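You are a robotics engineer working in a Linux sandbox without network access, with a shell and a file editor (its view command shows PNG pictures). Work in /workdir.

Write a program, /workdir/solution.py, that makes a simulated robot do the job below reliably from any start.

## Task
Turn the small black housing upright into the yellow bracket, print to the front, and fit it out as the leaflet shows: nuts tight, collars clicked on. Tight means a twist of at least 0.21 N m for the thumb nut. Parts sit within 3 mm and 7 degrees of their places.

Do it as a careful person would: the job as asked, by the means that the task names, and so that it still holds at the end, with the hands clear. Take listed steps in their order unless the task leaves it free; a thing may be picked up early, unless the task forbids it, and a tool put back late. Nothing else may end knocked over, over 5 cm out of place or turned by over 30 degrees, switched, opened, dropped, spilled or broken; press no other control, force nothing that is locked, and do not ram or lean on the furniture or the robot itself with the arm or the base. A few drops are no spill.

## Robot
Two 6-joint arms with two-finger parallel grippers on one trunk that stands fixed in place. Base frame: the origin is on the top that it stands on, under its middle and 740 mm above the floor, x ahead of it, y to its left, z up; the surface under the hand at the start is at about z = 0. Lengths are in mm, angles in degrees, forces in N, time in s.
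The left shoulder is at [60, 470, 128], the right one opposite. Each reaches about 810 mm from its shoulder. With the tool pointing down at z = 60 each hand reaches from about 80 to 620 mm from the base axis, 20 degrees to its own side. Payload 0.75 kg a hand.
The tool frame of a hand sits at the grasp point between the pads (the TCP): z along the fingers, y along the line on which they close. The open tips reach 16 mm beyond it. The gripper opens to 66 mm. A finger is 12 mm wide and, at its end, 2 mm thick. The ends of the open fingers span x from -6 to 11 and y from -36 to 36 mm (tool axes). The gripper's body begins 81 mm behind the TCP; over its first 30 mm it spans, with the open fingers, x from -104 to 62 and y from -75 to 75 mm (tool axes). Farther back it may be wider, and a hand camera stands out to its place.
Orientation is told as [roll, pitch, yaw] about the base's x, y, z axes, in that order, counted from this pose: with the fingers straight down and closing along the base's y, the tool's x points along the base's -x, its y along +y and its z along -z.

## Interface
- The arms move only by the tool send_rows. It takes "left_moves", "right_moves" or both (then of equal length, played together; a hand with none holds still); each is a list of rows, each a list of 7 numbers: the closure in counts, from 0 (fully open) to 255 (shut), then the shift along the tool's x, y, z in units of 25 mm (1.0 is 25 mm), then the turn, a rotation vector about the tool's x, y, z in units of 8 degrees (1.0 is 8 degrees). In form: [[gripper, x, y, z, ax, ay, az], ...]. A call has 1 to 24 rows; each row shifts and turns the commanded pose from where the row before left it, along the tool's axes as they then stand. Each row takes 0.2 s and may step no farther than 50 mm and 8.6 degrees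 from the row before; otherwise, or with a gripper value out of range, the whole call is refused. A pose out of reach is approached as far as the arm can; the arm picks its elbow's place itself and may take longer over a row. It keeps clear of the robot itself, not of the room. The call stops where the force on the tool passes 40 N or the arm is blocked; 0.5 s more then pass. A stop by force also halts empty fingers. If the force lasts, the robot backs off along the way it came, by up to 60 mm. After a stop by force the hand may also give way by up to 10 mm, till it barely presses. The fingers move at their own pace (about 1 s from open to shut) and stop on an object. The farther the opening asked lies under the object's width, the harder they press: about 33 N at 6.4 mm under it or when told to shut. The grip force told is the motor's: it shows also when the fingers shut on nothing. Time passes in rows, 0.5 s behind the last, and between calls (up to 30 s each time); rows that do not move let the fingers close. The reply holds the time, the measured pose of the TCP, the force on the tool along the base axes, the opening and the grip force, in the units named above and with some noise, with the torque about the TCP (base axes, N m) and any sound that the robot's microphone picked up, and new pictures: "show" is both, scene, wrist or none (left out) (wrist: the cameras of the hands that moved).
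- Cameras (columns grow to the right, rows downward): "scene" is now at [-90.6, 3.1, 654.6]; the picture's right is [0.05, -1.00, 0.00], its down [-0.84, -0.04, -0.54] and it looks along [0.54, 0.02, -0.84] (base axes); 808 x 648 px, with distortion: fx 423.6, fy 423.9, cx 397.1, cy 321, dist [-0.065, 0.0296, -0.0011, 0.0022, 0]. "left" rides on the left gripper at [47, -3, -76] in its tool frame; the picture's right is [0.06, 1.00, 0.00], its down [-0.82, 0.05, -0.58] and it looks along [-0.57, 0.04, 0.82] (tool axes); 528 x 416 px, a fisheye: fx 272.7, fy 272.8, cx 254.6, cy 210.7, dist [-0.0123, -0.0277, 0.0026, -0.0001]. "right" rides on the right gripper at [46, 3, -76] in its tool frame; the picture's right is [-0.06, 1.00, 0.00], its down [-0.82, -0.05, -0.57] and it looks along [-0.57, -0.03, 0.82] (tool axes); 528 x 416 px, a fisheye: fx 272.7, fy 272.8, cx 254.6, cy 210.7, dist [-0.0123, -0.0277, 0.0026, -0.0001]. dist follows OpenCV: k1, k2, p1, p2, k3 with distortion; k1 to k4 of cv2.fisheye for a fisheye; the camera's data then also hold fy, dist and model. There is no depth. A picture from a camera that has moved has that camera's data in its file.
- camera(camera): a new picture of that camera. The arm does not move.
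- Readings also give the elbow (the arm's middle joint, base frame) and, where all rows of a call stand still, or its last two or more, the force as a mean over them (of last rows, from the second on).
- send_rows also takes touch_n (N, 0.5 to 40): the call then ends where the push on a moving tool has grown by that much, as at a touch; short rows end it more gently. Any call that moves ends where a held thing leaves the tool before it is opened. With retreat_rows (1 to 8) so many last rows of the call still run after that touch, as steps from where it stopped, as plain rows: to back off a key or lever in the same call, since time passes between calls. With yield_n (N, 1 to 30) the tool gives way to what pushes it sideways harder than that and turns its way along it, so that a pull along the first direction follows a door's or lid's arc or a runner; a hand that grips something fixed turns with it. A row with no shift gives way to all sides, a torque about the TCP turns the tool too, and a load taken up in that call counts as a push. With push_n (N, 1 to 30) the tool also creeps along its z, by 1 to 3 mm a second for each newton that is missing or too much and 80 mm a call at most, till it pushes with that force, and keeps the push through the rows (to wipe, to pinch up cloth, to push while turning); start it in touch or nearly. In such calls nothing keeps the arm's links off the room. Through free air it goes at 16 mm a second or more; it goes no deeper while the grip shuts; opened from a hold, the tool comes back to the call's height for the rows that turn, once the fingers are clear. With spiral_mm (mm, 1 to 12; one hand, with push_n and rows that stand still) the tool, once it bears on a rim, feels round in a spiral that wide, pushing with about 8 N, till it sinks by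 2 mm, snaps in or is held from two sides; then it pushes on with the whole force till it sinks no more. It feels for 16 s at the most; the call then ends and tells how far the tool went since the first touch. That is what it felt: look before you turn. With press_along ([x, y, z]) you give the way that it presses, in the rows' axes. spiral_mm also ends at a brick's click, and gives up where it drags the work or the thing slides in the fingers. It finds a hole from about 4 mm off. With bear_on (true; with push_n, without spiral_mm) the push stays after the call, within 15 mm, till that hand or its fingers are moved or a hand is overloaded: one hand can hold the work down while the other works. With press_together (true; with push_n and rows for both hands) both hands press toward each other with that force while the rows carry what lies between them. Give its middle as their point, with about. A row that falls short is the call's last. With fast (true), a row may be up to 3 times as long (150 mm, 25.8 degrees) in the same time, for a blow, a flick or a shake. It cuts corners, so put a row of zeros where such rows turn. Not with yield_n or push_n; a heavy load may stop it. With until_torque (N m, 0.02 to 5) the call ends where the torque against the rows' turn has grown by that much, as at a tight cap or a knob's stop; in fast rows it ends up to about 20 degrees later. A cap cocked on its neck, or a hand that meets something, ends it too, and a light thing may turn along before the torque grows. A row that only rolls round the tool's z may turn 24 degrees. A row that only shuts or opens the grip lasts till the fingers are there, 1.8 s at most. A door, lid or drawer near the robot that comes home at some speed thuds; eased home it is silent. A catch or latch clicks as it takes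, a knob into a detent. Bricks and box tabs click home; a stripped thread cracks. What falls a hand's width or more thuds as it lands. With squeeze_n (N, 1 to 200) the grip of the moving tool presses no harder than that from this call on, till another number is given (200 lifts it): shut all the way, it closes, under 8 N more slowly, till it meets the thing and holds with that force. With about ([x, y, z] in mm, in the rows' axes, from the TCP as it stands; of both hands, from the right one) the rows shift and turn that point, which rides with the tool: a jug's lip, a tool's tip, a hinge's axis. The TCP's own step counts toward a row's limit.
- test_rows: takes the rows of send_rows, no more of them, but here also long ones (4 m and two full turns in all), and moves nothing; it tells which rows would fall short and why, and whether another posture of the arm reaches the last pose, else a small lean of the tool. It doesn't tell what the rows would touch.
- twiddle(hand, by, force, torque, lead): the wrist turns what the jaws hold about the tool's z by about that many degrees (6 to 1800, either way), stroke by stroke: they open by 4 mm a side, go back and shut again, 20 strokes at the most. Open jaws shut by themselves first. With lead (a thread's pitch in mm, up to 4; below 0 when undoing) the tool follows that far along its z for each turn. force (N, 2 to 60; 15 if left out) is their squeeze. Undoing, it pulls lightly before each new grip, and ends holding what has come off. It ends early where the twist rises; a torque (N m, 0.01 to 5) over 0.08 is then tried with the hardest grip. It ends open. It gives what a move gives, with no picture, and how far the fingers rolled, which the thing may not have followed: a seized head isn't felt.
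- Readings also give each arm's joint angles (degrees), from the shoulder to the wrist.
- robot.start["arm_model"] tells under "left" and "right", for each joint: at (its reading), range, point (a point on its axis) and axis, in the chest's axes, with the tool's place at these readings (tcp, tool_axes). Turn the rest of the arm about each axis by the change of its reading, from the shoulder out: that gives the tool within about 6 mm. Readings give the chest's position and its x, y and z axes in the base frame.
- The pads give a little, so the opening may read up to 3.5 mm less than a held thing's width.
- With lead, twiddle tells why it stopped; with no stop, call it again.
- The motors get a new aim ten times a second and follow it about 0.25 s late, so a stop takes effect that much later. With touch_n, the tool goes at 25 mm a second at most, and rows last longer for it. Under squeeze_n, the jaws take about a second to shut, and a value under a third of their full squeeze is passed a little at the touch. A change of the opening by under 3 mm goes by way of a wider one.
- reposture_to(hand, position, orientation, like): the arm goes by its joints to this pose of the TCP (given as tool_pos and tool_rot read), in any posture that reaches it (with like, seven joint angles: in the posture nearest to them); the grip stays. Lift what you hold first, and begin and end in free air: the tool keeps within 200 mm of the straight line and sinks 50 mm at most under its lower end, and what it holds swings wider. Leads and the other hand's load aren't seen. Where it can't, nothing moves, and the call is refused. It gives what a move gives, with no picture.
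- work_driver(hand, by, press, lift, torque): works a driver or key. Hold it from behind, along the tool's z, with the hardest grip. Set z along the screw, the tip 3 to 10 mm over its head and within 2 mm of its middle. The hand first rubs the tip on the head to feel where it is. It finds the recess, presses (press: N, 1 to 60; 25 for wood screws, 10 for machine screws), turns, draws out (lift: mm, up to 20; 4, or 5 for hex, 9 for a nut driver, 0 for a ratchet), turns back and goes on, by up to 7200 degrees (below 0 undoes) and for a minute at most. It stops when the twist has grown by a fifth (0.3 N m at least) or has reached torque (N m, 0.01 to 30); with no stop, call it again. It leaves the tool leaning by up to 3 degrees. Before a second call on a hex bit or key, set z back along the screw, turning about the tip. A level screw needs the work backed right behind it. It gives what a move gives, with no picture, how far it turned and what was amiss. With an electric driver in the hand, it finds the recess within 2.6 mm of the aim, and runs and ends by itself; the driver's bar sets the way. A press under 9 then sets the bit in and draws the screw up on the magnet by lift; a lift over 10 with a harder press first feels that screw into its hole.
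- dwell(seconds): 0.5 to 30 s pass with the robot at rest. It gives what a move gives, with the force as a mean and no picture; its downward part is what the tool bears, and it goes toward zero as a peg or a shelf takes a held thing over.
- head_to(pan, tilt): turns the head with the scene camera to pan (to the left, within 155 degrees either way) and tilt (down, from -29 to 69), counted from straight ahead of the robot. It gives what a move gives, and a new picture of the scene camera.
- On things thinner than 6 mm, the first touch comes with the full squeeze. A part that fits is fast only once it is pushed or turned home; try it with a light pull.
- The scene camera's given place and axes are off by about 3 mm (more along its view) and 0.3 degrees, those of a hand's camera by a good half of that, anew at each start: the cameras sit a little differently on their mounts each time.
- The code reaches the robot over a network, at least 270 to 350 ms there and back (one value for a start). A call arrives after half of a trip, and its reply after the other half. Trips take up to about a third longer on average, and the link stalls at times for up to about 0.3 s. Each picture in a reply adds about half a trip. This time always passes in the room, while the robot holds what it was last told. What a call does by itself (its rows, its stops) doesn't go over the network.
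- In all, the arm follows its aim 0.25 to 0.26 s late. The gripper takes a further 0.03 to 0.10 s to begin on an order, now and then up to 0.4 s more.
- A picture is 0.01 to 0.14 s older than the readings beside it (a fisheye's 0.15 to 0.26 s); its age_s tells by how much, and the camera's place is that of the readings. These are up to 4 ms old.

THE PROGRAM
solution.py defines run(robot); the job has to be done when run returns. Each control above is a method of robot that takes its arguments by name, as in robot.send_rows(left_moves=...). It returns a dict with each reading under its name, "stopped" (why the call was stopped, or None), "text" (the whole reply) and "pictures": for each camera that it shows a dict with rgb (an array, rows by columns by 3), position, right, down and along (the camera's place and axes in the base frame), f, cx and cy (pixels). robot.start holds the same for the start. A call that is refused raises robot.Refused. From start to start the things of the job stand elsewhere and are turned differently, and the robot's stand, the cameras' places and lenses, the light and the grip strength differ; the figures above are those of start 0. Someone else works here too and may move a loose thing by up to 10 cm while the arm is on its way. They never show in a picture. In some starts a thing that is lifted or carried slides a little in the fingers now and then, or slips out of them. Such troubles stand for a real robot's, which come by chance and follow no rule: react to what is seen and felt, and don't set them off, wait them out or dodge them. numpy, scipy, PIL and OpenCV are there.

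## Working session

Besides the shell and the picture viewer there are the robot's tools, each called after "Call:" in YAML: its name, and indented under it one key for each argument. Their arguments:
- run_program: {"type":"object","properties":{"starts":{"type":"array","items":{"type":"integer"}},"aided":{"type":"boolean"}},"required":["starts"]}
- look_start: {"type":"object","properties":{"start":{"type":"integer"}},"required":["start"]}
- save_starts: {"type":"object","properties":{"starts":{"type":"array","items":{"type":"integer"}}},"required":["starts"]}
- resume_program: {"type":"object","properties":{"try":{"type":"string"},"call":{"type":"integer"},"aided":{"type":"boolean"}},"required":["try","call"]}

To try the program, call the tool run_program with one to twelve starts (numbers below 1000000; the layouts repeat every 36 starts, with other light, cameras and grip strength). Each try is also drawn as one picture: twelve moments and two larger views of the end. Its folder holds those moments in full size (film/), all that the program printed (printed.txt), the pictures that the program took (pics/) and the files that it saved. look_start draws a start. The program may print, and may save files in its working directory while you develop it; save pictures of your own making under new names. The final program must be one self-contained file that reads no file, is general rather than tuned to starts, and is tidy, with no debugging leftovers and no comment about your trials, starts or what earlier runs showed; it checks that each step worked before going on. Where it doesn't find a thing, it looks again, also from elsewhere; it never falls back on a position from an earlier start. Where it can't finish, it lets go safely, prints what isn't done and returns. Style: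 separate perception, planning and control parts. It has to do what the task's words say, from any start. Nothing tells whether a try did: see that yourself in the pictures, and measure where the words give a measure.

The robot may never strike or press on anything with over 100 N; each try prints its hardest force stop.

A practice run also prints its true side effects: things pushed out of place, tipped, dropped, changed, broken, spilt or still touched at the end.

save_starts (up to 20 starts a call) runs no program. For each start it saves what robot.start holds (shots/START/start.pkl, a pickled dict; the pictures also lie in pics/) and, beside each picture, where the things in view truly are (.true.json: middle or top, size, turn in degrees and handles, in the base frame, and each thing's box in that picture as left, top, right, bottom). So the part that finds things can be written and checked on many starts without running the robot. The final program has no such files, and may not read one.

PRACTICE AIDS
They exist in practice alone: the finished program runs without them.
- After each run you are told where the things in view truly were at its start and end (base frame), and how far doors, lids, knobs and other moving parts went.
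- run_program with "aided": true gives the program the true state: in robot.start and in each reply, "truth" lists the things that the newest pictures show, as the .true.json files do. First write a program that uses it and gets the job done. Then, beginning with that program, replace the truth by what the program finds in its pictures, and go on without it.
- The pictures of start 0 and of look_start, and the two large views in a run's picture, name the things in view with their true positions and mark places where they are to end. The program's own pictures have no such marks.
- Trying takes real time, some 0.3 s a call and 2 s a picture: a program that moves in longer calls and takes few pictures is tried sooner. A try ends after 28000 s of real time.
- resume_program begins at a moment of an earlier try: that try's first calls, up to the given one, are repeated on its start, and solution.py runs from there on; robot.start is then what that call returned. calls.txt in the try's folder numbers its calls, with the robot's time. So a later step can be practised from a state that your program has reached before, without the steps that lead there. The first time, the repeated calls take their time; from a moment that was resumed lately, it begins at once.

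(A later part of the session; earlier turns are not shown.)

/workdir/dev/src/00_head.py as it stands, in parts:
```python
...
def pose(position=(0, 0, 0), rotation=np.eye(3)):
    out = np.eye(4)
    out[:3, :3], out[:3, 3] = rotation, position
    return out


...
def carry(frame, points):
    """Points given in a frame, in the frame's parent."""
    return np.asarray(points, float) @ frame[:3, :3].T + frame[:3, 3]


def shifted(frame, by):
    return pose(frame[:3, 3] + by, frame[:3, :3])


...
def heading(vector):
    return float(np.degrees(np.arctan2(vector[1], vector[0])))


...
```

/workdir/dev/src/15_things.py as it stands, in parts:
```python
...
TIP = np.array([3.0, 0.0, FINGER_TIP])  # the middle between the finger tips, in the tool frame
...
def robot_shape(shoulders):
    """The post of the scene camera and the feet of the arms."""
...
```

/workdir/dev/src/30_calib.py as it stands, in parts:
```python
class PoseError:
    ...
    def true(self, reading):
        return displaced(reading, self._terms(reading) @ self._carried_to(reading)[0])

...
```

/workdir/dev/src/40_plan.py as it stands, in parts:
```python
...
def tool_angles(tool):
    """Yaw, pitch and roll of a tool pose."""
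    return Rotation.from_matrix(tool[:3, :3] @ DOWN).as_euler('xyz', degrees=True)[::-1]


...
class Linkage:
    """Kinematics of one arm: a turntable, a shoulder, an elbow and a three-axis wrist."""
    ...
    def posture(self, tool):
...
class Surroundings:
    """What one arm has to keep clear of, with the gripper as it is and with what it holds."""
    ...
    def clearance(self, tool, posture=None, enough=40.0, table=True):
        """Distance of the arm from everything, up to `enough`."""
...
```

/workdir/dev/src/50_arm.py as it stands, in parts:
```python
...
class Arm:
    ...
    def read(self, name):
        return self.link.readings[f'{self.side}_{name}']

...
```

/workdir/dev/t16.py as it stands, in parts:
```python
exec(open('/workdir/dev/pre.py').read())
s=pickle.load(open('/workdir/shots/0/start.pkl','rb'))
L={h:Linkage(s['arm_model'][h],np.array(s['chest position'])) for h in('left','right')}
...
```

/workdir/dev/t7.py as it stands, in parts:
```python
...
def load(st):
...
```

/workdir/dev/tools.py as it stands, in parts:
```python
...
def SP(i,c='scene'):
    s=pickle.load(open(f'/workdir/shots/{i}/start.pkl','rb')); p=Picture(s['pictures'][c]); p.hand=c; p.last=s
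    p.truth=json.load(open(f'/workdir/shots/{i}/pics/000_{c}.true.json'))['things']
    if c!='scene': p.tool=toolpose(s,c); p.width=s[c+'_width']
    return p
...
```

```bash
cd /workdir/dev; cat exp/h.py exp/x12.py b.sh off.py; cat pre.py tools.py; cat t26.py t11.py
```

```text
# ---------------- development harness ----------------
import pickle, time, os, traceback
np.set_printoptions(suppress=True, precision=1, linewidth=200)
_LOG = open('log.txt', 'a', buffering=1)
def log(*a):
    print(f'[{Spy.n}]', *a, file=_LOG)
class Spy:
    n = 0
    calls = []
    pics = 0
    def __init__(self, robot):
        self.robot = robot; self.start = robot.start; self.Refused = robot.Refused; self.truth = robot.start.get('truth')
    def __getattr__(self, name):
        def call(**k):
            r = getattr(self.robot, name)(**k)
            Spy.n += 1
            if r.get('truth') is not None: self.truth = r['truth']
            extra = [l for l in r['text'].split('\n') if l.strip() and not l.startswith(('t:', 'left_', 'right_', 'chest', 'head pan', 'left joints allow', 'right joints allow'))]
            opts = {a: b for a, b in k.items() if not a.endswith('_moves')}
            if name != 'camera' and (extra or opts or r.get('stopped')): log('   ', name, opts, r.get('stopped') or '', *extra)
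            Spy.calls.append((Spy.n, name, k, {a: b for a, b in r.items() if a != 'pictures'}))
            return r
        return call
def keep(picture, tag, **more):
    d = dict(rgb=picture.rgb, pose=picture.pose, focal=picture.focal, middle=picture.middle, k=picture.k, fisheye=picture.fisheye,
             tool=getattr(picture, 'tool', None), reading=getattr(picture, 'reading', None), **more)
    pickle.dump(d, open(f'k{Spy.n:04d}_{tag}.pkl', 'wb'))
AIMS = []
_play = Arm.play
def play(self, aims, rest=0, **o):
    before = self.aim
    r = _play(self, aims, rest, **o)
    AIMS.append(dict(n=Spy.n, side=self.side, before=before, aim=self.aim, reading=self.reading, q=self.read('joint angles'), F=self.read('force'), T=self.read('torque'), rest=rest, short=r['short'], t=r['t'], o=o))
    return r
Arm.play = play
def finish():
    pickle.dump(dict(calls=Spy.calls, aims=AIMS), open('calls.pkl', 'wb'))
def truth_thing(t):
    kind = {'small black housing': HOUSING, 'green spring': SPRING, 'white slider': SLIDER, 'toe clamp': CLAMP, 'grey hose spout': SPOUT, 'thumb nut': NUT, 'orange collar': COLLAR}.get(t['name'])
    if kind is None: return None
    if kind is HOUSING and t['tilt'] > 45: return Thing(kind, pose(t['centre'], turn([0, 0, t['yaw'] + 90]) @ turn([0, 90, 0])) @ pose([0, 0, -87]))
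    return Thing(kind, pose([*t['centre'][:2], t['foot_top_z'][0]], turn([0, 0, t['yaw']])))
def quick_bracket(p):
    t = p.tone
    m = ((t[..., 2] > 0.85) & (t[..., 1] < 0.55) & (t[..., 1] > 0.1)).astype('uint8')
    n, lab, st, cen = cv2.connectedComponentsWithStats(m)
    i = 1 + np.argmax(st[1:, 4])
    c = p.on_plane(cen[i], 28)
    F = pose([c[0], c[1], 0])
    for search in (14, 0):
        f = fit_edges(p, [(BRACKET, F)], [], F[:3, 3], [10, 10, .01, .01, .01, 3], search=search, reaches=(4, 3, 2, 1.5))
        F = f.motion @ F
    log('bracket', F[:3, 3], round(heading(F[:3, 0]), 2), f.score)
    return F
def checkpoint(name, state):
    link = state.link; robot = link.robot; link.robot = None
    readings = link.readings; link.readings = {k: v for k, v in readings.items() if k != 'pictures'}
    import io
    class P(pickle.Pickler):
        def persistent_id(self, o):
            for k, v in globals().items():
                if o is v and isinstance(o, (Kind, Shape, type)) and k.isidentifier() and (not isinstance(o, type) or o.__module__ == Arm.__module__): return k
    with open(f'cp_{name}.pkl', 'wb') as f: P(f).dump((Spy.n, state))
    link.robot = robot; link.readings = readings
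    log('CHECKPOINT', name)
def restore(path, robot):
    class U(pickle.Unpickler):
        def persistent_load(self, k): return globals()[k]
    Spy.n, state = U(open(path, 'rb')).load()
    state.link.robot = robot
    return state
def run(robot):
    try: experiment(Spy(robot))
    except Exception: log(traceback.format_exc()); print(traceback.format_exc()[-120:])
    finally: finish()

def truth_survey(job):
    p = job.link.picture('scene'); tr = job.link.robot.truth; keep(p, 'scene', truth=tr)
    b = job.bench
    if b.bracket is None:
        b.bracket = quick_bracket(p)
        for t in tr:
            if t['name'] == 'leaflet': b.leaflet = pose([*t['centre'][:2], 0], turn([0, 0, t['yaw'] + 90])) @ pose([-96.5, 0, 0])
        b.loose = [t for t in map(truth_thing, tr) if t]
    log('TRUTH', [(t['name'][-6:], t['centre'], t['yaw'], t['tilt']) for t in tr if t['centre'][2] > 40 and t['name'] != 'leaflet' or t['tilt']])
def where(a, tool, tag):
    log(tag, 'off', difference(a.tool, tool), 'F', a.read('force'), 'T', a.read('torque'), 'w', a.opening, 't', a.link.readings['t'])
def done(job, step, thing, frame):
    job.bench.loose.remove(thing); thing.pose = frame; job.bench.fitted[step.name] = thing
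def start_job(robot):
    job = Job(robot)
    for a in job.arms.values(): a.follow(leg(a.tool, parking_pose(a.linkage))); a.parked = True
    truth_survey(job)
    for s in ('right', 'left'): job.calibrate(job.arms[s])
    return job
def whole(job, steps):
    for step in steps:
        tag = step.name.replace(' ', '_')
        try: arm, goal = job.bring(step)
        except Trouble as e:
            log('TROUBLE', e)
            if 'not where' not in str(e): raise
            job.park(); truth_survey(job)
            job.bench.loose = [t for t in map(truth_thing, job.link.robot.truth) if t and t.pose[2, 3] < 25 and np.linalg.norm(t.pose[:2, 3] - job.bench.bracket[:2, 3]) > 20]
            arm, goal = job.bring(step)
        thing = arm.held
        seen = job.align(arm, step, goal)
        checkpoint(tag + '_over', job)
        ok = job.insert(arm, step, seen); log('INSERTED', step.name, ok)
        if not ok:
            arm.rise(step.entry + 15); seen = job.align(arm, step, goal)
            ok = job.insert(arm, step, seen); log('INSERTED again', step.name, ok)
        if step.kind is COLLAR and ok:
            arm.sink(6)
            for n in range(16):
                r = arm.play([shifted(arm.aim, -3 * UP)], rest=2); log('collar', n, -arm.miss(seen @ inverse(arm.in_hand), arm.in_hand[:3, 3]), arm.read('force'), r.get('sound'))
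                if r['short'] or 'click' in r['text'] or arm.read('force')[2] > 30: break
            arm.relax()
        job.measure_load(arm, job.observe(arm))
        if not ok: return
        done(job, step, thing, goal)
        job.let_go(arm, thing.kind.height - thing.kind.grip[2] + 25)
        keep(job.observe(arm), 'after', B=job.bench.bracket, H=job.bench.housing.pose, w=arm.opening, thing=thing.pose, kind=thing.kind.name)
        if step.kind is NUT:
            checkpoint(tag + '_on', job)
            job.screw_down(arm, thing)
            thing.pose = shifted(thing.pose, -7.5 * UP)
            keep(job.observe(arm), 'after', B=job.bench.bracket, H=job.bench.housing.pose, w=arm.opening, thing=thing.pose, kind=thing.kind.name)
        if step.kind in (SPRING, SLIDER): del job.bench.fitted[step.name]
        job.park(); truth_survey(job)
        checkpoint(tag, job)
def experiment(robot):
    job = start_job(robot)
    h = [t['centre'][:2] for t in robot.truth if 'housing' in t['name']][0]
    S = assembly_steps()
    whole(job, S[:5] if h in [[219.0, 319.0], [133.0, 251.0], [188.0, 259.0]] else S[:1] + S[5:])
#!/bin/bash
cd /workdir/dev; cat src/*.py exp/h.py "$@" > /workdir/solution.py; python3 -m py_compile /workdir/solution.py
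# offline: load solution.py's namespace, with a kinematic fake robot
import os,sys; os.makedirs('/tmp/off',exist_ok=True); os.chdir('/tmp/off'); open('log.txt','w')
exec(compile(open('/workdir/solution.py').read(),'/workdir/solution.py','exec'))
class Fake:
    Refused=ValueError
    def __init__(s,start,readings=None):
        s.start=start; s.r={k:v for k,v in (readings or start).items() if k!='pictures'}
        s.P={h:pose(s.r[h+'_tool_pos'],tool_rotation(*s.r[h+'_tool_rot'][::-1])) for h in('left','right')}
        s.M={h:inverse(pose(start[h+'_tool_pos'],tool_rotation(*start[h+'_tool_rot'][::-1])))@Picture(start['pictures'][h]).pose for h in s.P}
    def reply(s):
        for h,P in s.P.items(): s.r[h+'_tool_pos']=list(P[:3,3]); s.r[h+'_tool_rot']=list(tool_angles(P)[::-1])
        return dict(s.r,text='',stopped=None,pictures={})
    def send_rows(s,**k):
        for h in s.P:
            for r in k.get(h+'_moves',[]):
                assert 0<=r[0]<=255 and np.linalg.norm(r[1:4])<=2 and (np.linalg.norm(r[4:])<=8.6/8 or not any(r[1:6]) and abs(r[6])<=3),r
                s.P[h]=s.P[h]@pose(np.array(r[1:4])*25,turn(np.array(r[4:])*8)); s.r[h+'_width']=max(s.w[h],66*(1-r[0]/255))
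        return s.reply()
    def twiddle(s,**k): return s.reply()
    def dwell(s,**k): return s.reply()
    def camera(s,camera):
        p=dict(s.start['pictures'][camera])
        if camera!='scene':
            C=s.P[camera]@s.M[camera]; p.update(position=C[:3,3],right=C[:3,0],down=C[:3,1],along=C[:3,2],rgb=p['rgb']*0+128)
        return dict(text='',stopped=None,pictures={camera:p},truth=s.truth)
_fit=fit_edges
def fit_edges(p,bodies,*a,**k):
    if not p.fisheye: return _fit(p,bodies,*a,**k)
    return Fit(pose(),1.,100,np.eye(6)*10,np.zeros(6),np.zeros(6))
_sf=Arm.set_fingers
_pick=Job.pick
def pick(self,arm,thing,*a,**k):
    Fake.w[arm.side]=thing.kind.width; return _pick(self,arm,thing,*a,**k)
Job.pick=pick
Fake.w=dict(left=22,right=22)
def dry(st,cp=None):
    import json; Fake.truth=json.load(open(f'/workdir/shots/{st}/pics/000_scene.true.json'))['things']
    start=pickle.load(open(f'/workdir/shots/{st}/start.pkl','rb'))
    run(Fake(start,restore(cp,None).link.readings if cp else None))
def joint_play(p): return np.full(6,1e-4)
_sr=Fake.send_rows
def send_rows(s,**k):
    r=_sr(s,**k)
    if 'push_n' in k:
        for h in s.P:
            if h+'_moves' in k: s.P[h]=shifted(s.P[h],-s.sink*UP)
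        r=s.reply()
    if 'until_torque' in k and np.random.rand()<.3: r['stopped']='torque'
    return r
Fake.send_rows=send_rows; Fake.sink=6
import glob as _g
for _f in sorted(_g.glob('/workdir/dev/src/*.py')): exec(compile(open(_f).read(),_f,'exec'))
exec(open('/workdir/dev/tools.py').read())
import glob,pickle,sys,json,time
sys.path.insert(0,'/workdir/dev')
from mont import mont
np.set_printoptions(suppress=True,precision=2,linewidth=170)
TOOL_DOWN=np.diag([-1.,1.,-1.])
def toolpose(l,h): return pose(l[h+'_tool_pos'],Rotation.from_euler('xyz',l[h+'_tool_rot'],degrees=True).as_matrix()@TOOL_DOWN)
def LP(run,i):
    r=pickle.load(open(glob.glob(f'/workdir/runs/{run}*/p{i:03d}*.pkl')[0],'rb')); h=list(r['pictures'])[0]
    p=Picture(r['pictures'][h]); p.hand=h; p.last=r['last']; p.truth=r.get('truth')
    if h!='scene': p.tool=toolpose(p.last,h); p.width=p.last[h+'_width']
    return p
def draw(pic,groups,sc=2,box=None,gamma=1):
    im=cv2.resize((255*(pic.rgb[:,:,::-1]/255.)**gamma).astype('uint8'),None,fx=sc,fy=sc,interpolation=cv2.INTER_CUBIC)
    for bodies,others,*kw in groups:
        o=visible_outline(pic,bodies,others,*kw)
        if len(o.points)==0: continue
        px=pic.project(o.points); off,q=nearest_edges(pic,px,o,2)
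        for (u,v),a,b in zip(px,off,q):
            cv2.circle(im,(int(((u+.5)*sc-.5)*16),int(((v+.5)*sc-.5)*16)),14,(255,255,0) if abs(a)<1.2 and b>.25 else (255,0,255),-1,cv2.LINE_AA,4)
    if box: im=im[int(box[1]*sc):int(box[3]*sc),int(box[0]*sc):int(box[2]*sc)]
    return im
from scipy.spatial import cKDTree
def calibrate(make,P,keys,views,rounds=(4,3,2,2),psig=3.0,clear=3.0,verbose=True):
    """views: dicts pic, frame, others, pivot, spread ; make(P,view)->Shape"""
    P={k:v+(.0137*np.sin(7.3*j+1) if k in keys else 0) for j,(k,v) in enumerate(P.items())}; P0=dict(P); nk=len(keys)
    for v in views: v.setdefault('step',np.zeros(6))
    for reach in rounds:
        cache={}; data=[]
        for v in views:
            key=v.get('key')
            if key not in cache:
                S=make(P,v); cache[key]=(S,[(make({**P,k:P[k]+1e-5},v).points-S.points)/1e-5 for k in keys],cKDTree(S.points))
            S,D,tree=cache[key]; pic=v['pic']; F=nudge(v['step'],v['pivot'])@v['frame']
            o=visible_outline(pic,[(S,F)],v['others'],clear)
            if len(o.points)<5: data.append(None); continue
            idx=tree.query(carry(inverse(F),o.points))[1]; px=pic.project(o.points); off,q=nearest_edges(pic,px,o,reach)
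            Jp=np.stack([((pic.project(carry(F,S.points[idx]+.01*d[idx]))-px)/.01*o.normals).sum(1) for d in D],1)
            Jv=np.stack([((pic.project(carry(nudge(v['step']+.01*a,v['pivot'])@v['frame'],S.points[idx]))-px)/.01*o.normals).sum(1) for a in np.eye(6)],1)
            data.append((Jp,Jv,off,q))
        n=nk+6*len(views); x=np.zeros(n)
        for width in np.geomspace(reach,.6,5):
            H=np.zeros((n,n)); g=np.zeros(n); H[:nk,:nk]=np.eye(nk)/psig**2; g[:nk]=[(P0[k]-P[k])/psig**2 for k in keys]
            for j,(v,d) in enumerate(zip(views,data)):
                s=nk+6*j+np.arange(6); pr=np.asarray(v['spread'],float)**-2.; H[s,s]+=pr; g[s]-=pr*v['step']
                if d is None: continue
                Jp,Jv,off,q=d; I=np.r_[np.arange(nk),s]; J=np.c_[Jp,Jv]; r=off-J@x[I]; w=q/(1+(r/width)**2)**2*min(1,100/len(r))/width**2
                H[np.ix_(I,I)]+=J.T@(w[:,None]*J); g[I]+=J.T@(w*off); v['score']=np.mean((np.abs(r)<1.2)*np.minimum(1,2*q)); v['rms']=np.median(np.abs(r))
            x=np.linalg.solve(H,g)
        for k,d in zip(keys,x): P[k]+=d
        for j,v in enumerate(views): v['step']=v['step']+x[nk+6*j:][:6]
    sd=np.sqrt(np.diag(np.linalg.inv(H)))
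    if verbose: print({k:round(float(P[k]),2) for k in P}); print('sd',dict(zip(keys,[round(float(s),2) for s in sd])))
    return P
def SP(i,c='scene'):
    s=pickle.load(open(f'/workdir/shots/{i}/start.pkl','rb')); p=Picture(s['pictures'][c]); p.hand=c; p.last=s
    p.truth=json.load(open(f'/workdir/shots/{i}/pics/000_{c}.true.json'))['things']
    if c!='scene': p.tool=toolpose(s,c); p.width=s[c+'_width']
    return p
BR=[(300,50),(200,0),(300,-50),(250,0),(150,0),(300,50),(150,50),(250,0),(300,50),(250,0),(300,50),(300,-50),(150,50),(300,50),(150,50),(250,50),(250,0),(250,100),(250,50),(150,0),(250,0),(250,-50),(300,50),(300,50),(250,0),(300,50),(150,0),(250,100),(250,0),(200,0),(300,50),(250,100),(200,50),(200,0),(250,0),(200,-50)]
def KP(f):
    d=pickle.load(open(f,'rb')); p=Picture.__new__(Picture); p.__dict__.update(d)
    p.smooth=cv2.GaussianBlur(p.rgb.astype(np.float32),(0,0),0.6); p.tone=tone(p.smooth); p.name=f.split('/')[-1][:-4]
    return p
def KS(run,pat='*'): return [KP(f) for f in sorted(glob.glob(f'/workdir/runs/{run}*/k*{pat}*.pkl'))]
def truth_thing(t):
    kind = {'small black housing': HOUSING, 'green spring': SPRING, 'white slider': SLIDER, 'toe clamp': CLAMP, 'grey hose spout': SPOUT, 'thumb nut': NUT, 'orange collar': COLLAR}.get(t['name'])
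    if kind is None: return None
    if kind is HOUSING and t['tilt'] > 45: return Thing(kind, pose(t['centre'], turn([0, 0, t['yaw'] + 90]) @ turn([0, 90, 0])) @ pose([0, 0, -87]))
    return Thing(kind, pose([*t['centre'][:2], t['foot_top_z'][0]], turn([0, 0, t['yaw']])))
exec(open('/workdir/dev/pre.py').read())
import re,collections
T=pickle.load(open('/workdir/runs/022_start0/tests.pkl','rb'))
print(collections.Counter(re.sub(r'-?[\d.]+','#',t[2])[:230].replace('left','X').replace('right','X') for t in T).most_common(8))
exec(open('pre.py').read())
src=open('exp/h.py').read(); exec(src[src.index('def truth_thing'):src.index('def quick_bracket')])
def layout(st):
    p=SP(st); s=p.last
    L={h:Linkage(s['arm_model'][h],np.array(s['chest position'])) for h in('left','right')}
    T=[t for t in map(truth_thing,p.truth) if t]; lf=[t for t in p.truth if t['name']=='leaflet'][0]
    B=pose([BR[st][0]+5,BR[st][1],0])
    fixed=[(robot_shape([l.shoulder for l in L.values()]),pose()),(BRACKET,B),(LEAFLET,pose([*lf['centre'][:2],0],turn([0,0,lf['yaw']+90]))@pose([-96.5,0,0]))]
    return L,T,B,fixed
if __name__=='__main__':
  for st in map(int,sys.argv[1:]):
    L,T,B,fixed=layout(st); H=B@pose([0,0,12]); t0=time.time()
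    steps=[(HOUSING,H,{-10:0,0:1,-20:2,10:3,-30:5,20:5},55)]+[(CLAMP,B@pose([0,s*(STUD_Y-CLAMP_HOLE),PEDESTAL_TOP],turn([0,0,90*s])),ANY_PITCH,45) for s in(-1,1)]
    steps+=[(NUT,B@pose([0,s*STUD_Y,STUD_TOP]),{0:0},20) for s in(-1,1)]+[(SPRING,H@pose(TALL_MOUTH-[0,0,20]),ANY_PITCH,35),(SLIDER,H@pose(TALL_MOUTH-[0,0,4]),ANY_PITCH,20)]
    steps+=[(SPOUT,H@pose(m-[0,0,12]),ANY_PITCH,28) for m in(SHORT_MOUTH,TALL_MOUTH)]+[(COLLAR,H@pose(m-[0,0,8]),ANY_PITCH,60) for m in(SHORT_MOUTH,TALL_MOUTH)]
    loose=list(T); out=[]
    for kind,goal,pit,lift in steps:
        plans=[]
        for t in [t for t in loose if t.kind is kind]:
            pl=Chooser(L,fixed+[o.body for o in T if o is not t],kind).plan(t.pose,goal,pit,lift)
            if pl: plans.append((sum(x.effort+8 for x in pl),t,pl))
        if not plans: out.append(kind.name[-6:]+' NONE'+str([t.pose[:2,3].round() for t in loose if t.kind is kind])); continue
        _,t,pl=min(plans,key=lambda x:x[0]); loose.remove(t); t.pose=goal
        out.append(kind.name[-5:]+':'+'>'.join(f"{x.side[0]}{tool_angles(x.grasp)[1]:.0f}/{x.effort:.0f}" for x in pl))
    print(st,BR[st],' '.join(out),round(time.time()-t0),flush=True)
```

View /workdir/start0/pics/000_scene.png

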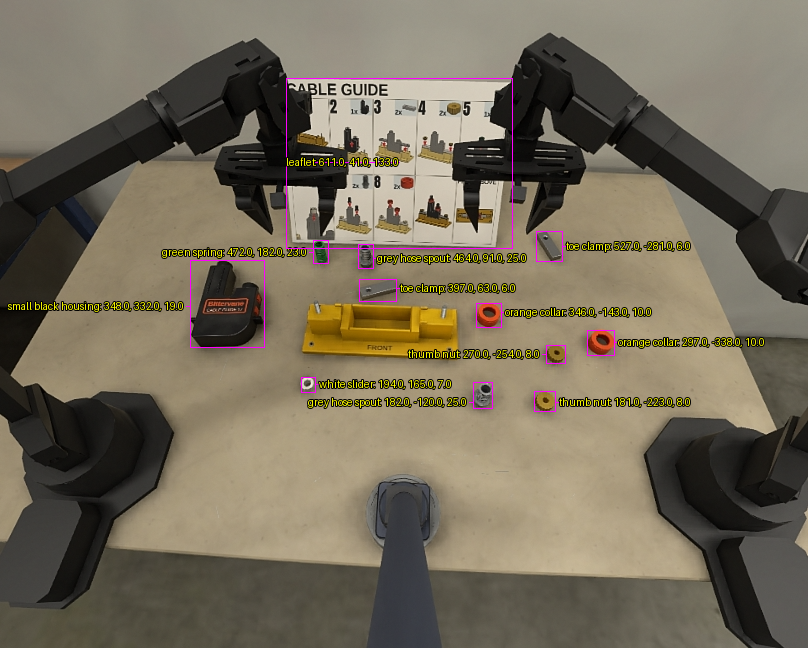

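```bash
cd /workdir/dev; cat > t27.py <<'E'
exec(open('/workdir/dev/pre.py').read())
import re,collections
T=pickle.load(open('/workdir/runs/022_start0/tests.pkl','rb'))
s=pickle.load(open('/workdir/shots/0/start.pkl','rb'))
L={h:Linkage(s['arm_model'][h],np.array(s['chest position'])) for h in('left','right')}
print(collections.Counter(re.sub(r'-?[\d.]+','#',t[2])[:200].replace('left','X').replace('right','X') for t in T).most_common(8))
R=robot_shape([l.shoulder for l in L.values()])
for side,P,text in T:
    if "body" in text:
        po=L[side].posture(P)
        print(side,P[:3,3].round(),tool_angles(P).round(),po.joints.round(),round(po.slack),round(Surroundings(L[side],[(R,pose())],40).clearance(P,enough=100,table=False)),text[:150].replace('\n',' '))
E
python3 t27.py; cat exp/x14.py
```

```text
[('every row is in reach', 315), ('X hand would fall short: row # (row #: joint # at its end (# is at the shoulder); short by # mm and # degrees; another posture of the arm reaches the last pose)', 75), ("X hand would fall short: row # (row #: the arm would meet the robot's body; short by # mm and # degrees; no clear posture reaches the last pose from here)", 10), ("X hand would fall short: row # (row #: the arm would meet the robot's body; short by # mm and # degrees; no clear posture reaches the last pose from here; it does with the tool turned by [#, #, #]", 8), ("X hand would fall short: row # (row #: the arm would meet the robot's body; short by # mm and # degrees; no clear posture reaches the last pose from here; it does with the tool turned by [#, #, #] ", 5), ("X hand would fall short: row # (row #: the arm would meet the robot's body; short by # mm and # degrees; another posture of the arm reaches the last pose)", 3), ('X hand would fall short: row # (row #: joint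 # at its end (# is at the shoulder); short by # mm and # degrees; no clear posture reaches the last pose from here; it does with the tool turned by [#, ', 3), ('X hand would fall short: row # (row #: joint # at its end (# is at the shoulder); short by # mm and # degrees; no clear posture reaches the last pose from here)', 1)]
right [  46. -293.   23.] [-51. -32.   0.] [107.   4. 136. -12.  70. 166.] 9 43 right hand would fall short: row 1 (row 1: the arm would meet the robot's body; short by 130.0 mm and 20.0 degrees; another posture of the arm reaches
left [ 52. 316.  46.] [44.  0.  0.] [ -93.  -28.  154.    0.   54. -137.] 24 22 left hand would fall short: row 1 (row 1: the arm would meet the robot's body; short by 94.0 mm and 12.0 degrees; no clear posture reaches the last po
left [ 22. 310.  24.] [-27. -12.   0.] [-118.  -22.  156.   16.   47. -102.] 22 19 left hand would fall short: row 1 (row 1: the arm would meet the robot's body; short by 132.0 mm and 10.0 degrees; no clear posture reaches the last p
left [ 31. 354.  45.] [116. -32.   0.] [-85. -10. 147. -12.  74. 165.] 10 8 left hand would fall short: row 1 (row 1: the arm would meet the robot's body; short by 99.0 mm and 33.0 degrees; no clear posture reaches the last po
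right [ 190. -369.   24.] [101.   0.   0.] [ 38. -21. 155.   0.  47. -63.] 23 21 right hand would fall short: row 1 (row 1: the arm would meet the robot's body; short by 36.0 mm and 13.0 degrees; no clear posture reaches the last p
right [ 33. 114.  23.] [151. -32.   0.] [ 83.  45.  65.  34.  61. -82.] 25 5 right hand would fall short: row 1 (row 1: the arm would meet the robot's body; short by 110.0 mm and 25.0 degrees; another posture of the arm reaches
right [ 219. -452.   45.] [-49. -32.  -0.] [ 48. -27. 161. -39.  57. 121.] 17 1 right hand would fall short: row 1 (row 1: the arm would meet the robot's body; short by 22.0 mm and 6.0 degrees; no clear posture reaches the last po
right [ 173. -565.   76.] [ 39. -12.   0.] [ -56.  -35.  152.   13.   64. -101.] 26 8 right hand would fall short: row 1 (row 1: the arm would meet the robot's body; short by 31.0 mm and 5.0 degrees; no clear posture reaches the last po
right [ 172. -375.   42.] [-21.  32.  -0.] [ 15.  -8. 146.  19.  70.  25.] 32 27 right hand would fall short: row 1 (row 1: the arm would meet the robot's body; short by 32.0 mm and 5.0 degrees; no clear posture reaches the last po
right [ 177. -462.   74.] [-1. 22.  0.] [  2. -22. 146.   1.  77.   3.] 32 27 right hand would fall short: row 1 (row 1: the arm would meet the robot's body; short by 14.0 mm and 1.0 degrees; no clear posture reaches the last po
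left [ 93. 334.  46.] [-133.    0.    0.] [-76. -32. 156.   0.  56.  57.] 22 10 left hand would fall short: row 1 (row 1: the arm would meet the robot's body; short by 81.0 mm and 34.0 degrees; no clear posture reaches the last po
right [  77. -323.   24.] [104. -12.   0.] [ 76. -35. 164.   9.  41. -34.] 10 5 right hand would fall short: row 1 (row 1: the arm would meet the robot's body; short by 68.0 mm and 20.0 degrees; no clear posture reaches the last p
left [138. 350.  74.] [-154.   22.    0.] [-86. -31. 152.  22.  68.  58.] 26 6 left hand would fall short: row 1 (row 1: the arm would meet the robot's body; short by 40.0 mm and 22.0 degrees; no clear posture reaches the last po
right [ 275. -377.   20.] [179.  32.   0.] [ 41. -17. 161. -63.  23. -82.] 15 14 right hand would fall short: row 1 (row 1: the arm would meet the robot's body; short by 16.0 mm and 11.0 degrees; no clear posture reaches the last p
right [ 197. -402.   45.] [110.  12.   0.] [ 41. -25. 153. -13.  57. -61.] 25 18 right hand would fall short: row 1 (row 1: the arm would meet the robot's body; short by 31.0 mm and 13.0 degrees; no clear posture reaches the last p
right [  40. -328.   24.] [142.   0.   0.] [ 98. -26. 158.   0.  48. -44.] 20 10 right hand would fall short: row 1 (row 1: the arm would meet the robot's body; short by 132.0 mm and 50.0 degrees; no clear posture reaches the last 
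right [ 171. -432.   44.] [55. 22.  0.] [ 33. -18. 151.  -9.  68. -17.] 27 9 right hand would fall short: row 1 (row 1: the arm would meet the robot's body; short by 55.0 mm and 13.0 degrees; no clear posture reaches the last p
left [155. 509.  72.] [63. 32. -0.] [ 43. -18. 147. -11.  81. -16.] 31 8 left hand would fall short: row 1 (row 1: the arm would meet the robot's body; short by 40.0 mm and 12.0 degrees; no clear posture reaches the last po
right [  67. -335.   24.] [-137.    0.    0.] [  87.  -29.  160.    0.   49. -136.] 18 5 right hand would fall short: row 1 (row 1: the arm would meet the robot's body; short by 117.0 mm and 45.0 degrees; no clear posture reaches the last 
right [ 155. -342.   46.] [8. 0. 0.] [ 53. -27. 153.   0.  54.  46.] 25 36 right hand would fall short: row 1 (row 1: the arm would meet the robot's body; short by 21.0 mm and 1.0 degrees; no clear posture reaches the last po
right [ 27. 109.  46.] [111. -22.  -0.] [ 91.  37.  73.  10.  50. -25.] 33 1 right hand would fall short: row 1 (row 1: the arm would meet the robot's body; short by 119.0 mm and 20.0 degrees; another posture of the arm reaches
left [171. 364.  76.] [ 52. -22.   0.] [ -69.  -25.  148.   20.   70. -129.] 30 24 left hand would fall short: row 1 (row 1: the arm would meet the robot's body; short by 4.0 mm and 1.0 degrees; no clear posture reaches the last pose
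right [   1. -316.   24.] [ 39. -22.   0.] [138. -20. 157. -29.  50. 119.] 21 9 right hand would fall short: row 1 (row 1: the arm would meet the robot's body; short by 149.0 mm and 16.0 degrees; no clear posture reaches the last 
right [ 199. -491.   42.] [64. 32.  0.] [ 22. -11. 149. -23.  68. -29.] 29 13 right hand would fall short: row 1 (row 1: the arm would meet the robot's body; short by 22.0 mm and 7.0 degrees; no clear posture reaches the last po
right [ 185. -369.   20.] [-57.  32.   0.] [  4. -10. 154.  33.  57.  37.] 24 18 right hand would fall short: row 1 (row 1: the arm would meet the robot's body; short by 49.0 mm and 11.0 degrees; no clear posture reaches the last p
left [230. 516.  44.] [-122.   22.    0.] [ -7. -31. 160.  28.  46.  96.] 18 22 left hand would fall short: row 1 (row 1: the arm would meet the robot's body; short by 14.0 mm and 8.0 degrees; no clear posture reaches the last pos
def experiment(robot):
    job = Job(robot)
    for a in job.arms.values(): a.follow(leg(a.tool, parking_pose(a.linkage)))
    rng = np.random.default_rng(0); out = []
    for k in range(420):
        a = job.arms['right' if k % 3 else 'left']; s = np.sign(a.linkage.shoulder[1])
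        S = Surroundings(a.linkage, job.bench.bodies(), 66)
        while True:
            if k % 2: r, an = rng.uniform(90, 260), np.radians(rng.uniform(-40, 110)); p = a.linkage.shoulder[:2] + r * np.array([np.cos(an), -s * np.sin(an)])
            else: p = np.array([rng.uniform(-40, 170), s * rng.uniform(-170, 170)])
            g = pointing([*p, rng.choice([8, 30, 60, 120])], rng.uniform(-180, 180), rng.choice([0, 0, 12, -12, 22, -22, 32, -32]))
            if a.linkage.posture(g).slack > 4 and 0 < S.clearance(g, None, 100, table=False) and S.clearance(shifted(g, 40 * UP), None, 100) < 60: break
        st = difference(g, a.aim).reshape(2, 3) @ a.aim[:3, :3]
        r = robot.robot.test_rows(**{a.side + '_moves': [[0, *map(float, st[0] / 25), *map(float, st[1] / 8)]]})
        out.append((a.side, g, r['text']))
    pickle.dump(out, open('tests.pkl', 'wb'))
```

```bash
cd /workdir/dev; cat > t27.py <<'E'
exec(open('/workdir/dev/pre.py').read())
import re,collections
T=pickle.load(open('/workdir/runs/022_start0/tests.pkl','rb'))
s=pickle.load(open('/workdir/shots/0/start.pkl','rb'))
L={h:Linkage(s['arm_model'][h],np.array(s['chest position'])) for h in('left','right')}
R=robot_shape([l.shoulder for l in L.values()])
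rows=[]
for side,P,text in T:
    lab=1 if 'body' in text and 'another posture' not in text else 0 if ('every row' in text or 'another posture' in text) else -1
    sh=L[side].shoulder; tip=carry(P,TIP); rel=tip-sh
    r=np.hypot(*rel[:2]); 
    if r>300 or lab<0: continue
    def rr(z): q=carry(P,[0,0,z])-sh; return np.hypot(*q[:2])
    cl=Surroundings(L[side],[(R,pose())],66).clearance(P,enough=100,table=False)
    rows.append((lab,r,tip[2],rr(-40),rr(-90),cl,heading(rel)*-np.sign(sh[1]),*tool_angles(P)[:2],L[side].posture(P).joints[5]))
rows=np.array(rows); rows=rows[np.argsort(rows[:,3])]
np.set_printoptions(precision=0)
print('lab r tipz r40 r90 clear dir yaw pitch j6')
for r in rows[:75]: print(r.round().astype(int))
print('bad beyond',rows[75:][rows[75:,0]==1].round())
E
python3 t27.py
```

```text
lab r tipz r40 r90 clear dir yaw pitch j6
[  0 101 120 104 104  13 105 136   0 -30]
[  0 111 120 111 112   0  52 -41  12  69]
[  0 101 120 116 126  33 -30 -21  12  -6]
[   0  110  120  117  129    3   69  168  -32 -143]
[  1  95  60 120 142   1 -18  63  32 -16]
[   0  124  120  125  127    8   81  176  -12 -115]
[  0 127 120 126 126   8  67 177   0 115]
[  0  96 120 126 152  26  12 -11  32   9]
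[  0 130 120 128 127  11 -14  64 -12 -98]
[   0  136  120  129  124    8   45 -108  -22  102]
[  1 110  30 130 146   9  17  55  22 -17]
[  1 109  60 132 151  27   4  -1  22   3]
[   1  137    8  135  135    3   86 -137    0 -136]
[  0 144 120 136 127  22  17 -10 -12  38]
[  1 115  30 137 159   8 106 116 -32 165]
[  1 148   8 140 130   5  84 104 -12 -34]
[   1  139   30  140  140    9   75 -133    0   57]
[   1  145   60  143  143    6   53 -154   22   58]
[  0 146 120 144 144  24  48 179   0 133]
[  1 142   8 144 144   8  97 142   0 -44]
[  0 159 120 145 131  22  98  62 -22  67]
[   1  148   60  146  145    8  -40   39  -12 -101]
[  1 138  30 149 162   8 -13  64  32 -29]
[  1 163  30 149 138   1   5 -49 -32 121]
[  0 129 120 152 173  39  67 -17  32 -24]
[  0 166 120 152 142  21   4 127  22 -96]
[   0  153   60  152  152   14   63 -162    0   98]
[  1 152  30 154 156  18  24 110  12 -61]
[   1  157   30  154  154   22   94   44    0 -137]
[   1  153   60  156  160   24   43   52  -22 -129]
[  0 165  60 157 147  29 -28 -20 -12 -12]
[  0 157 120 157 157  33  35 -63   0  96]
[  1 142  30 158 175  18  44 -21  32  25]
[  1 157  30 159 159  32  54   8   0  46]
[  0 145 120 159 170  41 109 119  12  -8]
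[  1 162   8 159 162  14  43 -57  32  37]
[   0  161  120  160  160   33   19 -139    0  119]
[  0 159 120 160 160  35  97 174   0  88]
[  0 157   8 160 160  27 -22 -11   0 -11]
[  1 166   8 160 157  11 110  39 -22 119]
[  0 159 120 161 161  36 -10  29   0 -38]
[   0  174  120  162  153   30   80 -130   12 -138]
[   0  155   30  162  171   20   24  172  -12 -157]
[   1  165    8  163  161   15  103  -27  -12 -102]
[  0 161   8 163 163  24  84 -49   0 -35]
[  0 161 120 164 164  36 -27  31   0  -4]
[  0 163  60 164 164  26  84  12   0  71]
[  0 170  60 164 158  29  43  92 -12 -67]
[  1 163   8 165 165  19  37 101   0 -63]
[   1  183   30  165  153   23  -17 -122   22   96]
[   0  146   60  166  187   38   12 -121  -32  159]
[  0 171  60 166 161  27  24  31 -12 -75]
[  0 152  30 166 177  43  96 101  12  -3]
[  0 174  60 166 158  36 -35  -3 -12 -47]
[   0  169   60  167  167    3   15 -148    0  163]
[  0 180  60 167 160  22 -19 100  32 -60]
[  0 166  60 169 169  41 -39  66   0 -26]
[  0 169  30 170 170  25   3  70   0 -72]
[   0  174  120  171  171   38   83 -115    0 -161]
[  0 189  60 171 153  31  24  11 -22  27]
[   0  174   60  172  172   25   87   60    0 -146]
[  0 176  60 174 176  38  73  -9 -32 132]
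[  0 175  30 174 174  25  72 -40   0 111]
[  0 181 120 174 166  34  86  47 -12  52]
[  0 180  60 175 170  37  95 149 -12 -73]
[  0 176  60 177 177  41  11  80   0 -68]
[   0  176   60  177  177   40   82 -153    0   70]
[   0  179   30  178  178   40   30   92    0 -121]
[   0  170  120  178  188   43   43 -160  -12 -162]
[   0  191   30  178  169   17   21 -174   12  138]
[   0  170   60  178  188   27  -11 -173  -12  167]
[   0  170   30  178  189   28    9  124  -22 -144]
[   0  183    8  180  180   15    3 -162    0  165]
[   0  192    8  180  172   18  -18  129   12 -127]
[  0 183  60 180 180  25  80 -74   0 153]
bad beyond [[  1. 244.   8. 215. 191.  14.  22. 179.  32. -82.]]
```

```bash
cd /workdir/dev; cat > t28.py <<'E'
exec(open('/workdir/dev/pre.py').read())
from scipy.optimize import differential_evolution
T=pickle.load(open('/workdir/runs/022_start0/tests.pkl','rb'))
s=pickle.load(open('/workdir/shots/0/start.pkl','rb'))
L={h:Linkage(s['arm_model'][h],np.array(s['chest position'])) for h in('left','right')}
rows=[]
for side,P,text in T:
    lab=1 if 'body' in text and 'another posture' not in text else 0 if ('every row' in text or 'another posture' in text) else -1
    sh=L[side].shoulder; tip=carry(P,TIP); rel=tip-sh
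    r=np.hypot(*rel[:2]); 
    if r>300 or lab<0: continue
    rows.append((lab,shifted(P,-sh*[1,1,0]),text))
lab=np.array([r[0] for r in rows]); P=np.array([r[1] for r in rows])
print(len(lab),lab.sum())
# single sphere in the tool frame vs sphere on the axis
def score(x):
    c=np.einsum('nij,j->ni',P[:,:3,:3],[x[0],0,x[1]])+P[:,:3,3]
    d=np.sqrt((c[:,0]-x[4])**2+c[:,1]**2+np.maximum(0,c[:,2]-x[2])**2)
    m=(x[3]-d)*(2*lab-1)
    return np.log1p(np.exp(-m/2)).sum()
r=differential_evolution(score,[(-80,80),(-200,20),(-50,200),(80,260),(-60,60)],seed=1,tol=1e-4); x=r.x; print(x,r.fun)
c=np.einsum('nij,j->ni',P[:,:3,:3],[x[0],0,x[1]])+P[:,:3,3]
d=np.sqrt((c[:,0]-x[4])**2+c[:,1]**2+np.maximum(0,c[:,2]-x[2])**2)-x[3]
for i in np.argsort(d)[:50]: print(lab[i],round(d[i]),end=' | ')
print([round(v) for v in d[lab==1]])
for l,p,t in rows:
    if l and 'it does with' in t: print(p[:3,3].round(),tool_angles(p).round(),t[t.index('it does'):])
E
python3 t28.py
python3 - <<'E'
import json,numpy as np
for st in range(36):
    T=json.load(open(f'/workdir/shots/{st}/pics/000_scene.true.json'))['things']
    o=[(t['name'],t['centre'][:2],t['yaw'],round(np.hypot(t['centre'][0]-60,abs(t['centre'][1])-470))) for t in T if np.hypot(t['centre'][0]-60,abs(t['centre'][1])-470)<200]
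    print(st,len(T),o)
E
```

```text
207 23
[ -5.8  -70.79  62.09 172.19   0.07] 23.668131771122795
1 -37 | 1 -29 | 1 -21 | 1 -21 | 1 -21 | 1 -19 | 1 -19 | 1 -19 | 1 -12 | 1 -12 | 1 -11 | 1 -10 | 1 -10 | 1 -9 | 1 -8 | 1 -6 | 1 -5 | 0 -4 | 1 -3 | 1 -2 | 0 -1 | 0 -1 | 1 0 | 0 0 | 0 1 | 0 1 | 0 2 | 0 3 | 1 3 | 1 5 | 0 5 | 0 5 | 0 8 | 0 8 | 0 8 | 0 9 | 0 10 | 0 10 | 0 11 | 0 12 | 0 12 | 0 13 | 0 14 | 0 14 | 0 14 | 0 14 | 0 14 | 0 15 | 0 17 | 0 17 | [-12, -6, -19, -2, -21, -3, 3, -5, -19, -29, -11, 24, -8, -21, -21, -19, -37, 0, 5, -10, -9, -10, -12]
[  -8. -154.   46.] [44.  0.  0.] it does with the tool turned by [11.0, 11.0, 0.0] degrees about the base axes)
[ -38. -160.   24.] [-27. -12.   0.] it does with the tool turned by [13.0, -7.0, 3.0] degrees about the base axes)
[130. 101.  24.] [101.   0.   0.] it does with the tool turned by [-12.0, 8.0, 0.0] degrees about the base axes)
[159.  18.  45.] [-49. -32.  -0.] it does with the tool turned by [4.0, 28.0, -11.0] degrees about the base axes)
[  33. -136.   46.] [-133.    0.    0.] it does with the tool turned by [21.0, 22.0, 0.0] degrees about the base axes)
[ 17. 147.  24.] [104. -12.   0.] it does with the tool turned by [-15.0, -4.0, 0.0] degrees about the base axes)
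[215.  93.  20.] [179.  32.   0.] it does with the tool turned by [-13.0, 0.0, -8.0] degrees about the base axes)
[  7. 135.  24.] [-137.    0.    0.] it does with the tool turned by [-30.0, 1.0, 0.0] degrees about the base axes)
[ 95. 128.  46.] [8. 0. 0.] it does with the tool turned by [-15.0, -2.0, 0.0] degrees about the base axes)
[ 111. -106.   76.] [ 52. -22.   0.] it does with the tool turned by [-2.0, 14.0, 4.0] degrees about the base axes)
[-59. 154.  24.] [ 39. -22.   0.] it does with the tool turned by [-21.0, -18.0, -12.0] degrees about the base axes)
[125. 101.  20.] [-57.  32.   0.] it does with the tool turned by [-14.0, 21.0, 16.0] degrees about the base axes)
[170.  47.  44.] [-122.   22.    0.] it does with the tool turned by [7.0, 12.0, 6.0] degrees about the base axes)
0 12 []
1 12 [('toe clamp', [200.0, -433.0], 23.0, 145), ('thumb nut', [54.0, -326.0], -40.0, 144)]
2 12 [('thumb nut', [147.0, -377.0], -175.0, 127)]
3 12 []
4 12 [('green spring', [199.0, 387.0], 82.0, 162), ('thumb nut', [41.0, -314.0], -175.0, 157), ('orange collar', [121.0, -335.0], -125.0, 148), ('orange collar', [201.0, -367.0], -94.0, 175)]
5 12 []
6 12 [('toe clamp', [241.0, -395.0], 16.0, 196), ('thumb nut', [30.0, -309.0], 61.0, 164), ('orange collar', [141.0, -329.0], -99.0, 163)]
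7 11 []
8 12 [('white slider', [198.0, 355.0], -4.0, 180), ('grey hose spout', [171.0, -352.0], 89.0, 162)]
9 12 [('green spring', [230.0, 384.0], 152.0, 191), ('white slider', [33.0, 279.0], 28.0, 193), ('grey hose spout', [170.0, -340.0], 95.0, 170), ('thumb nut', [73.0, -332.0], -130.0, 139)]
10 12 []
11 12 []
12 12 [('small black housing', [86.0, 288.0], -99.0, 184), ('toe clamp', [232.0, -418.0], -35.0, 180)]
13 12 [('grey hose spout', [115.0, -289.0], -6.0, 189)]
14 12 [('orange collar', [164.0, -310.0], -146.0, 191)]
15 12 [('toe clamp', [209.0, -383.0], 167.0, 173)]
16 12 [('toe clamp', [136.0, -356.0], -88.0, 137), ('orange collar', [226.0, -399.0], -121.0, 181)]
17 12 []
18 12 []
19 12 [('white slider', [40.0, 297.0], -120.0, 174), ('grey hose spout', [223.0, -477.0], 58.0, 163), ('thumb nut', [10.0, -301.0], -112.0, 176), ('orange collar', [119.0, -311.0], -68.0, 170)]
20 12 [('white slider', [172.0, 354.0], 159.0, 161), ('toe clamp', [167.0, -333.0], 96.0, 174), ('thumb nut', [221.0, -363.0], 116.0, 193)]
21 12 [('thumb nut', [52.0, -348.0], -123.0, 122)]
22 12 [('white slider', [103.0, 277.0], -39.0, 198)]
23 12 []
24 12 [('white slider', [116.0, 314.0], 64.0, 166), ('thumb nut', [214.0, -351.0], -68.0, 195)]
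25 12 [('green spring', [199.0, 370.0], 142.0, 171), ('white slider', [186.0, 444.0], 51.0, 129)]
26 12 [('thumb nut', [119.0, -352.0], -56.0, 132)]
27 12 []
28 12 [('white slider', [141.0, 351.0], -153.0, 144), ('toe clamp', [257.0, -446.0], -60.0, 198)]
29 12 [('green spring', [232.0, 418.0], 66.0, 180)]
30 12 []
31 12 []
32 12 []
33 12 [('toe clamp', [58.0, -325.0], -117.0, 145)]
34 12 [('thumb nut', [192.0, -324.0], 101.0, 197)]
35 11 [('orange collar', [222.0, -397.0], 96.0, 178), ('thumb nut', [132.0, -302.0], -9.0, 183)]
```

Call:
save_starts:
  starts: [136,137,138,139,140,141,142,143,144,145,146,147,148,149,150,151,152,153,154,155]

```text
shots/136: start.pkl, pics/000_scene.true.json, pics/000_right.true.json, pics/000_left.true.json
shots/137: start.pkl, pics/000_scene.true.json, pics/000_right.true.json, pics/000_left.true.json
shots/138: start.pkl, pics/000_scene.true.json, pics/000_right.true.json, pics/000_left.true.json
shots/139: start.pkl, pics/000_scene.true.json, pics/000_right.true.json, pics/000_left.true.json
shots/140: start.pkl, pics/000_scene.true.json, pics/000_right.true.json, pics/000_left.true.json
shots/141: start.pkl, pics/000_scene.true.json, pics/000_right.true.json, pics/000_left.true.json
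shots/142: start.pkl, pics/000_scene.true.json, pics/000_right.true.json, pics/000_left.true.json
shots/143: start.pkl, pics/000_scene.true.json, pics/000_right.true.json, pics/000_left.true.json
shots/144: start.pkl, pics/000_scene.true.json, pics/000_right.true.json, pics/000_left.true.json
shots/145: start.pkl, pics/000_scene.true.json, pics/000_right.true.json, pics/000_left.true.json
shots/146: start.pkl, pics/000_scene.true.json, pics/000_right.true.json, pics/000_left.true.json
shots/147: start.pkl, pics/000_scene.true.json, pics/000_right.true.json, pics/000_left.true.json
shots/148: start.pkl, pics/000_scene.true.json, pics/000_right.true.json, pics/000_left.true.json
shots/149: start.pkl, pics/000_scene.true.json, pics/000_right.true.json, pics/000_left.true.json
shots/150: start.pkl, pics/000_scene.true.json, pics/000_right.true.json, pics/000_left.true.json
shots/151: start.pkl, pics/000_scene.true.json, pics/000_right.true.json, pics/000_left.true.json
shots/152: start.pkl, pics/000_scene.true.json, pics/000_right.true.json, pics/000_left.true.json
shots/153: start.pkl, pics/000_scene.true.json, pics/000_right.true.json, pics/000_left.true.json
shots/154: start.pkl, pics/000_scene.true.json, pics/000_right.true.json, pics/000_left.true.json
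shots/155: start.pkl, pics/000_scene.true.json, pics/000_right.true.json, pics/000_left.true.json
```

```bash
cd /workdir/dev; cat mont.py; python3 - <<'E'
exec(open('/workdir/dev/pre.py').read())
ims=[cv2.resize(SP(i).rgb[:,:,::-1],None,fx=.4,fy=.4,interpolation=cv2.INTER_AREA) for i in range(0,36)][:30]
rows=[np.hstack(ims[i:i+6]) for i in range(0,30,6)]
cv2.imwrite('v.jpg',np.vstack(rows))
E
ls /workdir/runs | tail -30; ls /workdir/runs/02[01]*/k*scene* | wc -l
```

```text
import sys,cv2,numpy as np,pickle
def load(f):
    if f.endswith('.pkl'):
        r=pickle.load(open(f,'rb')); p=r if 'rgb' in r else list(r['pictures'].values())[0]; return p['rgb'][:,:,::-1].copy()
    return cv2.imread(f)
def mont(ims,cols,out,sc=1,labels=None):
    ims=[cv2.resize(i,None,fx=sc,fy=sc,interpolation=cv2.INTER_CUBIC if sc>1 else cv2.INTER_AREA) if sc!=1 else i.copy() for i in ims]
    h=max(i.shape[0] for i in ims);w=max(i.shape[1] for i in ims)
    rows=-(-len(ims)//cols);M=np.zeros((rows*h,cols*w,3),np.uint8)
    for k,i in enumerate(ims):
        if labels: cv2.putText(i,str(labels[k]),(4,18),0,.55,(0,0,255),2)
        M[k//cols*h:k//cols*h+i.shape[0],k%cols*w:k%cols*w+i.shape[1]]=i
    cv2.imwrite(out,M,[cv2.IMWRITE_JPEG_QUALITY,92] if out.endswith('jpg') else [])
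if __name__=='__main__':
    cols=int(sys.argv[1]);sc=float(sys.argv[2]);fs=sys.argv[3:]
    mont([load(f) for f in fs],cols,'/workdir/dev/v.jpg',sc,[f.split('/')[-1][:-4] for f in fs])
009_start0
010_start0
011_start0
012_start0
013_start0
014_start0
015_start0
016_start0
016_start2
017_start0
018_start0
018_start11
018_start13
018_start2
018_start5
018_start8
019_start0
020_start0
020_start11
020_start13
020_start2
020_start5
020_start8
021_start10
021_start13
021_start16
021_start19
021_start3
021_start5
022_start0
60
```

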